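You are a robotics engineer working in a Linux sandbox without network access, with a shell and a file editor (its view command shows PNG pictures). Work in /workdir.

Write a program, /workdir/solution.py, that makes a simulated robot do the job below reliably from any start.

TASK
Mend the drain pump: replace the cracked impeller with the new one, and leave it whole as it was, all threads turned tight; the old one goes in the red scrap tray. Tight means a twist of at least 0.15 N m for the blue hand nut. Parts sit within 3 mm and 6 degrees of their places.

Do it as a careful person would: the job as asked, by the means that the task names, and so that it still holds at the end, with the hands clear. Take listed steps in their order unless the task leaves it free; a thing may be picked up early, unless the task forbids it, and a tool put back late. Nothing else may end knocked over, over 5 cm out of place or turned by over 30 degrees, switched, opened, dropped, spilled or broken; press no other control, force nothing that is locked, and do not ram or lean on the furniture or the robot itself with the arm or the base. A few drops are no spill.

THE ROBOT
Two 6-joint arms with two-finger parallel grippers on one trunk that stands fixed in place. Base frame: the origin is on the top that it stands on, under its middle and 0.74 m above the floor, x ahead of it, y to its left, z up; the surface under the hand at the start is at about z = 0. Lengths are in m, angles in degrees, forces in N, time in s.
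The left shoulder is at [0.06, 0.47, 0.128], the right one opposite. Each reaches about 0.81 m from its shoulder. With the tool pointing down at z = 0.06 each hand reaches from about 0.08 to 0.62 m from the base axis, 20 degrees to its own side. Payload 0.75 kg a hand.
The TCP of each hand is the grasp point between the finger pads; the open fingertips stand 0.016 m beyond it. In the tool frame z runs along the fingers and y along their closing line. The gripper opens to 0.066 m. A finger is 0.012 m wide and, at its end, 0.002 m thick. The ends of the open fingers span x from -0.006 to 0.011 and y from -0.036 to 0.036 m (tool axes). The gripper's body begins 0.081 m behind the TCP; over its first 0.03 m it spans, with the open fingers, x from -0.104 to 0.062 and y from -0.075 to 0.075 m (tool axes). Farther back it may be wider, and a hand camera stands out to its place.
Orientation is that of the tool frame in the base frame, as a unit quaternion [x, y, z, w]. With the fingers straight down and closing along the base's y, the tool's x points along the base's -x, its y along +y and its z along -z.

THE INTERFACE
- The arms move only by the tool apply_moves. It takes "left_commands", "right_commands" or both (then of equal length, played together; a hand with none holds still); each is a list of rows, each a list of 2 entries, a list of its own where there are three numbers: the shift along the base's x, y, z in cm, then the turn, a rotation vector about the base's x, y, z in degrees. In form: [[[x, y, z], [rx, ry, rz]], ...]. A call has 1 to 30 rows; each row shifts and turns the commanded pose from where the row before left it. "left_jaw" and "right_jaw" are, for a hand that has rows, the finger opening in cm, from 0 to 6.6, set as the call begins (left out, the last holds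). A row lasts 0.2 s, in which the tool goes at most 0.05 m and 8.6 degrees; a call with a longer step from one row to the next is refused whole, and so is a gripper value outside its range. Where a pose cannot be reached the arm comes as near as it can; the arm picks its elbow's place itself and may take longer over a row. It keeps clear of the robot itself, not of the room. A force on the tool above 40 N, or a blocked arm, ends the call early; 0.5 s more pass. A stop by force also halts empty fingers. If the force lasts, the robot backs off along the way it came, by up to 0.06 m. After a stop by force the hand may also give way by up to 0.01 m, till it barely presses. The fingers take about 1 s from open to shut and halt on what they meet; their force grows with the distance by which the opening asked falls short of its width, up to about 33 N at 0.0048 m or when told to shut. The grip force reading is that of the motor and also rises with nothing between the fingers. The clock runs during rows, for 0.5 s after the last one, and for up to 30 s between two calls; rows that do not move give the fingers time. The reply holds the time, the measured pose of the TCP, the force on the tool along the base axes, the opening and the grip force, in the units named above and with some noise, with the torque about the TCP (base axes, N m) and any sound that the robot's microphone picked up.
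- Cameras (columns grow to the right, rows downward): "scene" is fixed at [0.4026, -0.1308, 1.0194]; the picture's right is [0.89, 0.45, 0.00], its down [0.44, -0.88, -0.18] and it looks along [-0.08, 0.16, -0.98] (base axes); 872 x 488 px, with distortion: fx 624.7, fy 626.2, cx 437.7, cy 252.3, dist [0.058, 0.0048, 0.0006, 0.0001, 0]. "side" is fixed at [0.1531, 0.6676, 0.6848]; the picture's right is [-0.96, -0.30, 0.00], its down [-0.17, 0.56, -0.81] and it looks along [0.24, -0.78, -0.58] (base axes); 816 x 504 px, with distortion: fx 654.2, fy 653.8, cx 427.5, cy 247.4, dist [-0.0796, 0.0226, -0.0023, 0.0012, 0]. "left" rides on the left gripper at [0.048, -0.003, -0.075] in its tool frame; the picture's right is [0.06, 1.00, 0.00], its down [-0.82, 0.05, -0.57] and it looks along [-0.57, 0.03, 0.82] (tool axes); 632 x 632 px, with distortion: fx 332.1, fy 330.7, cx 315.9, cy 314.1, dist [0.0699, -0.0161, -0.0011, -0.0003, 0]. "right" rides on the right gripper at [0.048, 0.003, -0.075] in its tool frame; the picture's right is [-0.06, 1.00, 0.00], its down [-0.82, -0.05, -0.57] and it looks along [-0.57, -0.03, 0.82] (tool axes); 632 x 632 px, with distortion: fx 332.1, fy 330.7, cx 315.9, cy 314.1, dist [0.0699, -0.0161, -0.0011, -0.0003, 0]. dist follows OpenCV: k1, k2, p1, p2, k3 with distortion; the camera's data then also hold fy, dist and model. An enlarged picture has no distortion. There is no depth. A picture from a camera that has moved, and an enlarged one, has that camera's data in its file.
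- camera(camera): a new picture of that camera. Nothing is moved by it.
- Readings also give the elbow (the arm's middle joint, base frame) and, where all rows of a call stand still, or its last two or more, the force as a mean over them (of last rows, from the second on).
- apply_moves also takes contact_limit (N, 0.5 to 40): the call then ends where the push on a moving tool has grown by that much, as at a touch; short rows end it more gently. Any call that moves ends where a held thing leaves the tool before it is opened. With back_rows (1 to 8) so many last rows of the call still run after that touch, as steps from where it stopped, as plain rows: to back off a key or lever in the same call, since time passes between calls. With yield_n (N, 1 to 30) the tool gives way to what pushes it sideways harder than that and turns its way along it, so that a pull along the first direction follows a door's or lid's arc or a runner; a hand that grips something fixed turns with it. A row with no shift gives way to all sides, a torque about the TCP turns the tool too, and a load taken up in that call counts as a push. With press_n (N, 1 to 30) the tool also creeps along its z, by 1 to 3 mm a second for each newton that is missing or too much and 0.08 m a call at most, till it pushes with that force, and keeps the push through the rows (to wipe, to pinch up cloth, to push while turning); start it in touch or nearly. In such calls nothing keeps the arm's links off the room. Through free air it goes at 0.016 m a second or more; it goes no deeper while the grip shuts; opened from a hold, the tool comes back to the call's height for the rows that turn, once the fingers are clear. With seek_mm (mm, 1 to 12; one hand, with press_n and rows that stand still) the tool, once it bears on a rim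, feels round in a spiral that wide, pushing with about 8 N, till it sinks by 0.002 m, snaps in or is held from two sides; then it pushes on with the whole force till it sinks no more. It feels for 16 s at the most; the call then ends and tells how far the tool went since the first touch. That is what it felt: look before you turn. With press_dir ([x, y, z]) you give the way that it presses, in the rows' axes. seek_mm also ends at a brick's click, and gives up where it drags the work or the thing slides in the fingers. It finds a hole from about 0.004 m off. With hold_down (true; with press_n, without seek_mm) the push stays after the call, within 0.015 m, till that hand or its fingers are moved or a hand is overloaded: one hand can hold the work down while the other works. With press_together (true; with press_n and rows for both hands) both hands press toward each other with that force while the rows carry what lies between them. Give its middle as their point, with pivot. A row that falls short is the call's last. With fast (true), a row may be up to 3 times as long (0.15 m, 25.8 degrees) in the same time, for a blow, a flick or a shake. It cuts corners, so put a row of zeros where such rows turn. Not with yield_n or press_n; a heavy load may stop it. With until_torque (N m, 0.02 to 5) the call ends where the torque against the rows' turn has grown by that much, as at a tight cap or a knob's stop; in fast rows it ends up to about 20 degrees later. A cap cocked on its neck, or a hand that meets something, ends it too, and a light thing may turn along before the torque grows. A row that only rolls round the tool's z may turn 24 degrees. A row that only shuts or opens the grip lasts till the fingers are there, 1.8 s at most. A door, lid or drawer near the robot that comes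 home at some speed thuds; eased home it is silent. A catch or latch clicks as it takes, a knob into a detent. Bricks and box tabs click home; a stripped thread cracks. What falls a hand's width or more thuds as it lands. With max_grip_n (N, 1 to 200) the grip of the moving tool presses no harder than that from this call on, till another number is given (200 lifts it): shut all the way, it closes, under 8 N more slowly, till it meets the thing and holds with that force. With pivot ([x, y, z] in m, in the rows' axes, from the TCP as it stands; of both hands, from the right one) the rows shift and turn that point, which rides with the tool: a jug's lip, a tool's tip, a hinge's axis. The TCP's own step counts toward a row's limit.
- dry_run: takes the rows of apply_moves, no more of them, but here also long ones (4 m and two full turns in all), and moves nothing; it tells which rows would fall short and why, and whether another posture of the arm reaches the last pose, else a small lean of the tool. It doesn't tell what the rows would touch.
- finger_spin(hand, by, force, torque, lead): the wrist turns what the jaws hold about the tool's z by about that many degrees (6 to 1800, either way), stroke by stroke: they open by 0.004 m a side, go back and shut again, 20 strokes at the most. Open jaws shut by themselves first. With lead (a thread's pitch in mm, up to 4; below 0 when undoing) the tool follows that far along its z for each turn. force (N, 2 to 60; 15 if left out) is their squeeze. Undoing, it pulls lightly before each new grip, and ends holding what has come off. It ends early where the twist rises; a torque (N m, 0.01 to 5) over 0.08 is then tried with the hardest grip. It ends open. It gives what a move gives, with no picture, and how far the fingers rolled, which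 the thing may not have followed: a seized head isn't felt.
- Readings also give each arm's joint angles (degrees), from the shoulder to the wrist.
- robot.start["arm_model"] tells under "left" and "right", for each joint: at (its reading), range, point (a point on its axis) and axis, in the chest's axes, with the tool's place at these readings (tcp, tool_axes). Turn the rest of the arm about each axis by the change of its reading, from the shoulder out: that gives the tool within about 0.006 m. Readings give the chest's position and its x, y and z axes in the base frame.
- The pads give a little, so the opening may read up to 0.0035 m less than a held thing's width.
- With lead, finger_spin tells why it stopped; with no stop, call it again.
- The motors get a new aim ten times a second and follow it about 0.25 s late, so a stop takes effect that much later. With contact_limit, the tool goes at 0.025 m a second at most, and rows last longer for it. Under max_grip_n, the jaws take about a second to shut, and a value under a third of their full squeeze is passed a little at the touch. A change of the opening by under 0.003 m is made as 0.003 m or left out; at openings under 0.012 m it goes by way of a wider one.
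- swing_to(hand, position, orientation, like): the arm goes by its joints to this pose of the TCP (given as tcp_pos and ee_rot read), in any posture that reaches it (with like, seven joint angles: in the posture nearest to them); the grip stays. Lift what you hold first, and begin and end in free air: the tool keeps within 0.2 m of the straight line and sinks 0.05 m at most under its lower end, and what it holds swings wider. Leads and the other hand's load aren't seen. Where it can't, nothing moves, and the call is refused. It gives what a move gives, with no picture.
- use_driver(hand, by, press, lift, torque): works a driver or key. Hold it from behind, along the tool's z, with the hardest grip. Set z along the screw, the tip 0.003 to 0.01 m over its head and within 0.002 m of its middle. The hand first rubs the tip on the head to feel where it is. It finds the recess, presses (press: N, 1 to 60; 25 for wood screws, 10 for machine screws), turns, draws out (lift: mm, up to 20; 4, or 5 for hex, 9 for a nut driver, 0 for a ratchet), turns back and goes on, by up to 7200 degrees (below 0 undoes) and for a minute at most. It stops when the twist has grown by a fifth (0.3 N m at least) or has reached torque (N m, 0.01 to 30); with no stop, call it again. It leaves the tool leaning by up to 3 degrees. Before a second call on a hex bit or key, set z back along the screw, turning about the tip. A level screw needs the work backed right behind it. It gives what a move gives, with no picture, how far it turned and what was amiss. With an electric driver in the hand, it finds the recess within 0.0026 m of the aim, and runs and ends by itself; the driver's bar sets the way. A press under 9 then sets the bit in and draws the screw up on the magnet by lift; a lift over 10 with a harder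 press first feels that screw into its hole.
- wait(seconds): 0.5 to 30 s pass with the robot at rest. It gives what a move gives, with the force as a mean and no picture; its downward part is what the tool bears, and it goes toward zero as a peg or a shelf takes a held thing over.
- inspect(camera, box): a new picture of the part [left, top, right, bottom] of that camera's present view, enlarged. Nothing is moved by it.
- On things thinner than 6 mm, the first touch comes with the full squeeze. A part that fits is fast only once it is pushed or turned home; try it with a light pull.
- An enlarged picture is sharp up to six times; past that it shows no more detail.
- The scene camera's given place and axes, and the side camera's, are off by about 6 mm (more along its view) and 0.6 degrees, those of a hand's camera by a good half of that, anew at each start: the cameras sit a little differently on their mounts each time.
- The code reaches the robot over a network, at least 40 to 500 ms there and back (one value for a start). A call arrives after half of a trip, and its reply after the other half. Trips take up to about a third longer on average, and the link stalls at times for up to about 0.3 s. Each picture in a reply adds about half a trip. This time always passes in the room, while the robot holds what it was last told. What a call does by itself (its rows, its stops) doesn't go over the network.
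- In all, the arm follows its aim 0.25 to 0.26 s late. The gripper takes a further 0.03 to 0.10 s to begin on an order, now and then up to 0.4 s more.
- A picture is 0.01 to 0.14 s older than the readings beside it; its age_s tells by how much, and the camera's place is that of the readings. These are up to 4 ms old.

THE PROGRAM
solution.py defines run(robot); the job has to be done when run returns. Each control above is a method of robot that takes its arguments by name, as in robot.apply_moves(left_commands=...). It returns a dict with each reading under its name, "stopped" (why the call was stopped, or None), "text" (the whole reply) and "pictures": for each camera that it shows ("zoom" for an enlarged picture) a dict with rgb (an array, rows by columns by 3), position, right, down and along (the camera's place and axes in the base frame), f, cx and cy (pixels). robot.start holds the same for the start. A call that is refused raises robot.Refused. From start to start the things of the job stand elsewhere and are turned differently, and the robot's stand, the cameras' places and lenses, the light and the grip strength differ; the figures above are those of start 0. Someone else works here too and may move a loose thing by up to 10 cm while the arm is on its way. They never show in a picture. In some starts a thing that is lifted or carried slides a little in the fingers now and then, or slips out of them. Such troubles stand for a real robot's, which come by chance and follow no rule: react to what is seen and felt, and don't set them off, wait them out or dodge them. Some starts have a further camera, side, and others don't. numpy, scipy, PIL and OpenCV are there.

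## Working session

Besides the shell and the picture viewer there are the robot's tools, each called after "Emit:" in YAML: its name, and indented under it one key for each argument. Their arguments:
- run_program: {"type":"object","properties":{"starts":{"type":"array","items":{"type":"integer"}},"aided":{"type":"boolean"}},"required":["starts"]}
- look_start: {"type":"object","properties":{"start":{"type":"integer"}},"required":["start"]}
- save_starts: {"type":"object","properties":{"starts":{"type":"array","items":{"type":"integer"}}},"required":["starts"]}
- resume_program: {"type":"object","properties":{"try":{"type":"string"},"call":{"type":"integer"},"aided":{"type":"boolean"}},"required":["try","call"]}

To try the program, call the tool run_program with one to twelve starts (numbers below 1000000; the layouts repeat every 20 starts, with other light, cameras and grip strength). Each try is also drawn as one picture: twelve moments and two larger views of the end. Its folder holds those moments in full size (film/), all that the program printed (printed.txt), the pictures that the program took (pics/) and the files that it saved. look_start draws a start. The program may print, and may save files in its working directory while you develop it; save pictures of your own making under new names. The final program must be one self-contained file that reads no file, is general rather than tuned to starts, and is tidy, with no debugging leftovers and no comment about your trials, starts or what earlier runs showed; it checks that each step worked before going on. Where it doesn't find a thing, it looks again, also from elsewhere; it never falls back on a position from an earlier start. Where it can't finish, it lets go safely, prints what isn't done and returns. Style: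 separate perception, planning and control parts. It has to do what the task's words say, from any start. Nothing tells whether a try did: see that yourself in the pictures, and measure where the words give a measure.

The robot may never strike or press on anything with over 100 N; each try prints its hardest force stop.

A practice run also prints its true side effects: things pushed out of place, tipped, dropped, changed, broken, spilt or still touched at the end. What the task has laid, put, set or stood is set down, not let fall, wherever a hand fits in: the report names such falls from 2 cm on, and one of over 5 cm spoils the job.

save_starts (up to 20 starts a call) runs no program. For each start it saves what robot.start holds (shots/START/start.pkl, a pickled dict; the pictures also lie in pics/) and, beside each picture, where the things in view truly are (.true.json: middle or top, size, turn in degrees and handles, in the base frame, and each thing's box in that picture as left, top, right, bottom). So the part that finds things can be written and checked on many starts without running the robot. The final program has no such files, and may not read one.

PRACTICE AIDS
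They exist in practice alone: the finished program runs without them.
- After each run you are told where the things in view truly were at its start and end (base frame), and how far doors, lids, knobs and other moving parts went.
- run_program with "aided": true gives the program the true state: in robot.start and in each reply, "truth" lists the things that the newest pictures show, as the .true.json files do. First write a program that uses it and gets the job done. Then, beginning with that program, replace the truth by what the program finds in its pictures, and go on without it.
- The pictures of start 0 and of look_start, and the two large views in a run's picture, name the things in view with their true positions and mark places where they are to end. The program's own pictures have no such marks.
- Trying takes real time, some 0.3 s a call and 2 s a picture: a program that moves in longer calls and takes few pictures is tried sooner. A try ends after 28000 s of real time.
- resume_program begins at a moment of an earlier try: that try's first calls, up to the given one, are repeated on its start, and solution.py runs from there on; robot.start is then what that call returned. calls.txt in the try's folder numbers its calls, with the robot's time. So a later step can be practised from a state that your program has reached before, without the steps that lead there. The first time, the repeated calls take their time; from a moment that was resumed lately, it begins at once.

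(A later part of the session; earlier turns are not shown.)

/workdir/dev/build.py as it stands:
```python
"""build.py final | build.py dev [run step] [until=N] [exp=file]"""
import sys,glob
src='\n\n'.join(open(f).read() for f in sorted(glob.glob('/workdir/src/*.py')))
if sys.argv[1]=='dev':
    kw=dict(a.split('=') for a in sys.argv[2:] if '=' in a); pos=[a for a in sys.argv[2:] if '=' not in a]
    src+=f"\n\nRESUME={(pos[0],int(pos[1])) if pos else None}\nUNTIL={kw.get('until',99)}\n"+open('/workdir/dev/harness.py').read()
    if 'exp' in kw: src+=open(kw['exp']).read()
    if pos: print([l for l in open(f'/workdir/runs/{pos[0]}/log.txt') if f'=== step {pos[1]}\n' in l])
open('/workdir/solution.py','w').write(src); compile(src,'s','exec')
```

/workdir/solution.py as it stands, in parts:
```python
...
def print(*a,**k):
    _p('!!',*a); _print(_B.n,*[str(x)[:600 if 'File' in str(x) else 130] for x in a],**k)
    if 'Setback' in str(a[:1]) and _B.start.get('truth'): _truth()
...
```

Emit:
resume_program:
  try: "065_start205"
  call: 738
  aided: true

```text
start 205: the program ran to its end; ended at 1170 s after 195 calls; force stops 0; side effects: none; picture: runs/072_start205/film.png
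truly, at the start (base frame, m): new impeller middle [0.169, -0.043, 0.014], turned -121.0 degrees; fluff sieve middle [0.28, 0.1, 0.103], turned -90.0 degrees; pump cover middle [0.28, 0.1, 0.121], turned -90.0 degrees; blue hand nut middle [0.28, 0.166, 0.113], turned -90.0 degrees; blue hand nut middle [0.28, 0.034, 0.113], turned -90.0 degrees; red scrap tray top [0.28, -0.24, 0.003], turned -90.0 degrees; red scrap tray middle [0.28, -0.24, 0.018], turned -90.0 degrees; leaflet middle [0.571, 0.014, 0.133], turned -95.0 degrees
truly, at the end (base frame, m): new impeller middle [0.28, 0.099, 0.092], turned -90.0 degrees; fluff sieve middle [0.281, 0.099, 0.103], turned -90.0 degrees; pump cover middle [0.279, 0.099, 0.121], turned -90.0 degrees; blue hand nut middle [0.28, 0.166, 0.113], turned -121.0 degrees; blue hand nut middle [0.28, 0.034, 0.113], turned 11.0 degrees; cracked impeller middle [0.281, -0.245, 0.018], turned -151.0 degrees; red scrap tray top [0.28, -0.24, 0.003], turned -90.0 degrees; red scrap tray middle [0.28, -0.24, 0.018], turned -90.0 degrees
model of 205
left: overturn 27 slope 0.0123 friction 0.062 -> held 0.33; max read 0.37
left: overturn 27 slope 0.0092 friction 0.053 -> held 0.25; max read 0.29
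```

Emit:
resume_program:
  try: "065_start207"
  call: 729
  aided: true

```text
start 207: the program ran to its end; ended at 1214 s after 193 calls; force stops 0; side effects: none; picture: runs/073_start207/film.png
truly, at the start (base frame, m): new impeller middle [0.409, 0.072, 0.014], turned -115.0 degrees; fluff sieve middle [0.28, 0.1, 0.103], turned -90.0 degrees; pump cover middle [0.28, 0.1, 0.121], turned -90.0 degrees; blue hand nut middle [0.28, 0.166, 0.113], turned -90.0 degrees; blue hand nut middle [0.28, 0.034, 0.113], turned -90.0 degrees; red scrap tray top [0.28, -0.24, 0.003], turned -90.0 degrees; red scrap tray middle [0.28, -0.24, 0.018], turned -90.0 degrees; leaflet middle [0.596, 0.177, 0.133], turned -95.0 degrees
truly, at the end (base frame, m): new impeller middle [0.281, 0.1, 0.092], turned 93.0 degrees; fluff sieve middle [0.28, 0.1, 0.103], turned -90.0 degrees; pump cover middle [0.28, 0.101, 0.121], turned -90.0 degrees; blue hand nut middle [0.28, 0.166, 0.113], turned -114.0 degrees; blue hand nut middle [0.28, 0.034, 0.113], turned 23.0 degrees; cracked impeller middle [0.284, -0.245, 0.018], turned -150.0 degrees; red scrap tray top [0.28, -0.24, 0.003], turned -90.0 degrees; red scrap tray middle [0.28, -0.24, 0.018], turned -90.0 degrees
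model of 207
left: overturn 29 slope 0.0124 friction 0.063 -> held 0.36; max read 0.38
left: overturn 25 slope 0.0119 friction 0.072 -> held 0.30; max read 0.35
```

Emit:
resume_program:
  try: "065_start208"
  call: 822
  aided: true

```text
start 208: the program ran to its end; ended at 1205 s after 201 calls; force stops 0; side effects: none; picture: runs/074_start208/film.png
truly, at the start (base frame, m): new impeller middle [0.1, 0.106, 0.014], turned -21.0 degrees; fluff sieve middle [0.23, 0.1, 0.103], turned -90.0 degrees; pump cover middle [0.23, 0.1, 0.121], turned -90.0 degrees; blue hand nut middle [0.23, 0.166, 0.113], turned -90.0 degrees; blue hand nut middle [0.23, 0.034, 0.113], turned -90.0 degrees; red scrap tray top [0.23, -0.24, 0.003], turned -90.0 degrees; leaflet middle [0.48, 0.2, 0.133], turned -104.0 degrees; red scrap tray middle [0.23, -0.24, 0.018], turned -90.0 degrees
truly, at the end (base frame, m): new impeller middle [0.23, 0.099, 0.092], turned -30.0 degrees; fluff sieve middle [0.229, 0.1, 0.103], turned -90.0 degrees; pump cover middle [0.229, 0.101, 0.121], turned -90.0 degrees; blue hand nut middle [0.23, 0.166, 0.113], turned 123.0 degrees; blue hand nut middle [0.23, 0.034, 0.113], turned -172.0 degrees; cracked impeller middle [0.229, -0.245, 0.018], turned -153.0 degrees; red scrap tray top [0.23, -0.24, 0.003], turned -90.0 degrees; red scrap tray middle [0.23, -0.24, 0.018], turned -90.0 degrees; leaflet middle [0.48, 0.2, 0.133], turned -104.0 degrees
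model of 208
left: overturn 34 slope 0.0063 friction 0.039 -> held 0.22; max read 0.27
left: overturn 28 slope 0.0112 friction 0.028 -> held 0.31; max read 0.35
```

Emit:
resume_program:
  try: "065_start209"
  call: 785
  aided: true

```text
start 209: the program ran to its end; ended at 1164 s after 196 calls; force stops 0; side effects: none; picture: runs/075_start209/film.png
truly, at the start (base frame, m): new impeller middle [0.292, -0.039, 0.014], turned -57.0 degrees; fluff sieve middle [0.28, 0.1, 0.103], turned -90.0 degrees; pump cover middle [0.28, 0.1, 0.121], turned -90.0 degrees; blue hand nut middle [0.28, 0.166, 0.113], turned -90.0 degrees; blue hand nut middle [0.28, 0.034, 0.113], turned -90.0 degrees; red scrap tray top [0.28, -0.24, 0.003], turned -90.0 degrees; red scrap tray middle [0.28, -0.24, 0.018], turned -90.0 degrees; leaflet middle [0.607, 0.159, 0.133], turned -101.0 degrees
truly, at the end (base frame, m): new impeller middle [0.281, 0.1, 0.092], turned -29.0 degrees; fluff sieve middle [0.279, 0.1, 0.103], turned -90.0 degrees; pump cover middle [0.28, 0.099, 0.121], turned -90.0 degrees; blue hand nut middle [0.28, 0.166, 0.113], turned -152.0 degrees; blue hand nut middle [0.28, 0.034, 0.113], turned 12.0 degrees; cracked impeller middle [0.284, -0.245, 0.018], turned -152.0 degrees; red scrap tray top [0.28, -0.24, 0.003], turned -90.0 degrees; red scrap tray middle [0.28, -0.24, 0.018], turned -90.0 degrees
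model of 209
left: overturn 29 slope 0.0099 friction 0.036 -> held 0.29; max read 0.32
left: overturn 34 slope 0.0077 friction 0.042 -> held 0.26; max read 0.38
```

Emit:
resume_program:
  try: "065_start210"
  call: 704
  aided: true

```text
start 210: the program ran to its end; ended at 1091 s after 195 calls; force stops 0; side effects: none; picture: runs/076_start210/film.png
truly, at the start (base frame, m): new impeller middle [0.391, 0.104, 0.014], turned 138.0 degrees; fluff sieve middle [0.28, 0.1, 0.103], turned -90.0 degrees; pump cover middle [0.28, 0.1, 0.121], turned -90.0 degrees; blue hand nut middle [0.28, 0.166, 0.113], turned -90.0 degrees; blue hand nut middle [0.28, 0.034, 0.113], turned -90.0 degrees; red scrap tray top [0.28, -0.24, 0.003], turned -90.0 degrees; red scrap tray middle [0.28, -0.24, 0.018], turned -90.0 degrees; leaflet middle [0.605, -0.023, 0.133], turned -97.0 degrees
truly, at the end (base frame, m): new impeller middle [0.28, 0.099, 0.092], turned -31.0 degrees; fluff sieve middle [0.279, 0.1, 0.103], turned -90.0 degrees; pump cover middle [0.28, 0.1, 0.121], turned -90.0 degrees; blue hand nut middle [0.28, 0.166, 0.113], turned -128.0 degrees; blue hand nut middle [0.28, 0.034, 0.113], turned 11.0 degrees; cracked impeller middle [0.281, -0.242, 0.018], turned -150.0 degrees; red scrap tray top [0.28, -0.24, 0.003], turned -90.0 degrees; red scrap tray middle [0.28, -0.24, 0.018], turned -90.0 degrees
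model of 210
left: overturn 30 slope 0.0117 friction 0.042 -> held 0.35; max read 0.39
left: overturn 30 slope 0.0105 friction 0.032 -> held 0.31; max read 0.34
```

```bash
cd /workdir; python3 dev/build.py final; cmp solution.py runs/065_start210/solution.py && cmp solution.py runs/064_start187/solution.py && echo "identical to the tested file"; wc -l solution.py; awk 'length>120' solution.py | wc -l; grep -nE "open\(|pickle|truth|/workdir|TODO|debug|start [0-9]|trial" solution.py; grep -n "print(" solution.py; cd /tmp && python3 -c "
import runpy; g=runpy.run_path('/workdir/solution.py'); print('run' in g)"; grep -c Setback /workdir/runs/06[45]_start*/printed.txt | grep -v ':0'
```

```text
identical to the tested file
1908 solution.py
0
1895:                print(f"Setback: {setback}.")
1906:            print("Not done: " + "; ".join(name for name, _, _ in steps[done:]) + ".")
1908:    print("The pump is mended.")
True
/workdir/runs/064_start188/printed.txt:1
/workdir/runs/064_start198/printed.txt:1
/workdir/runs/065_start200/printed.txt:1
/workdir/runs/065_start206/printed.txt:4
```

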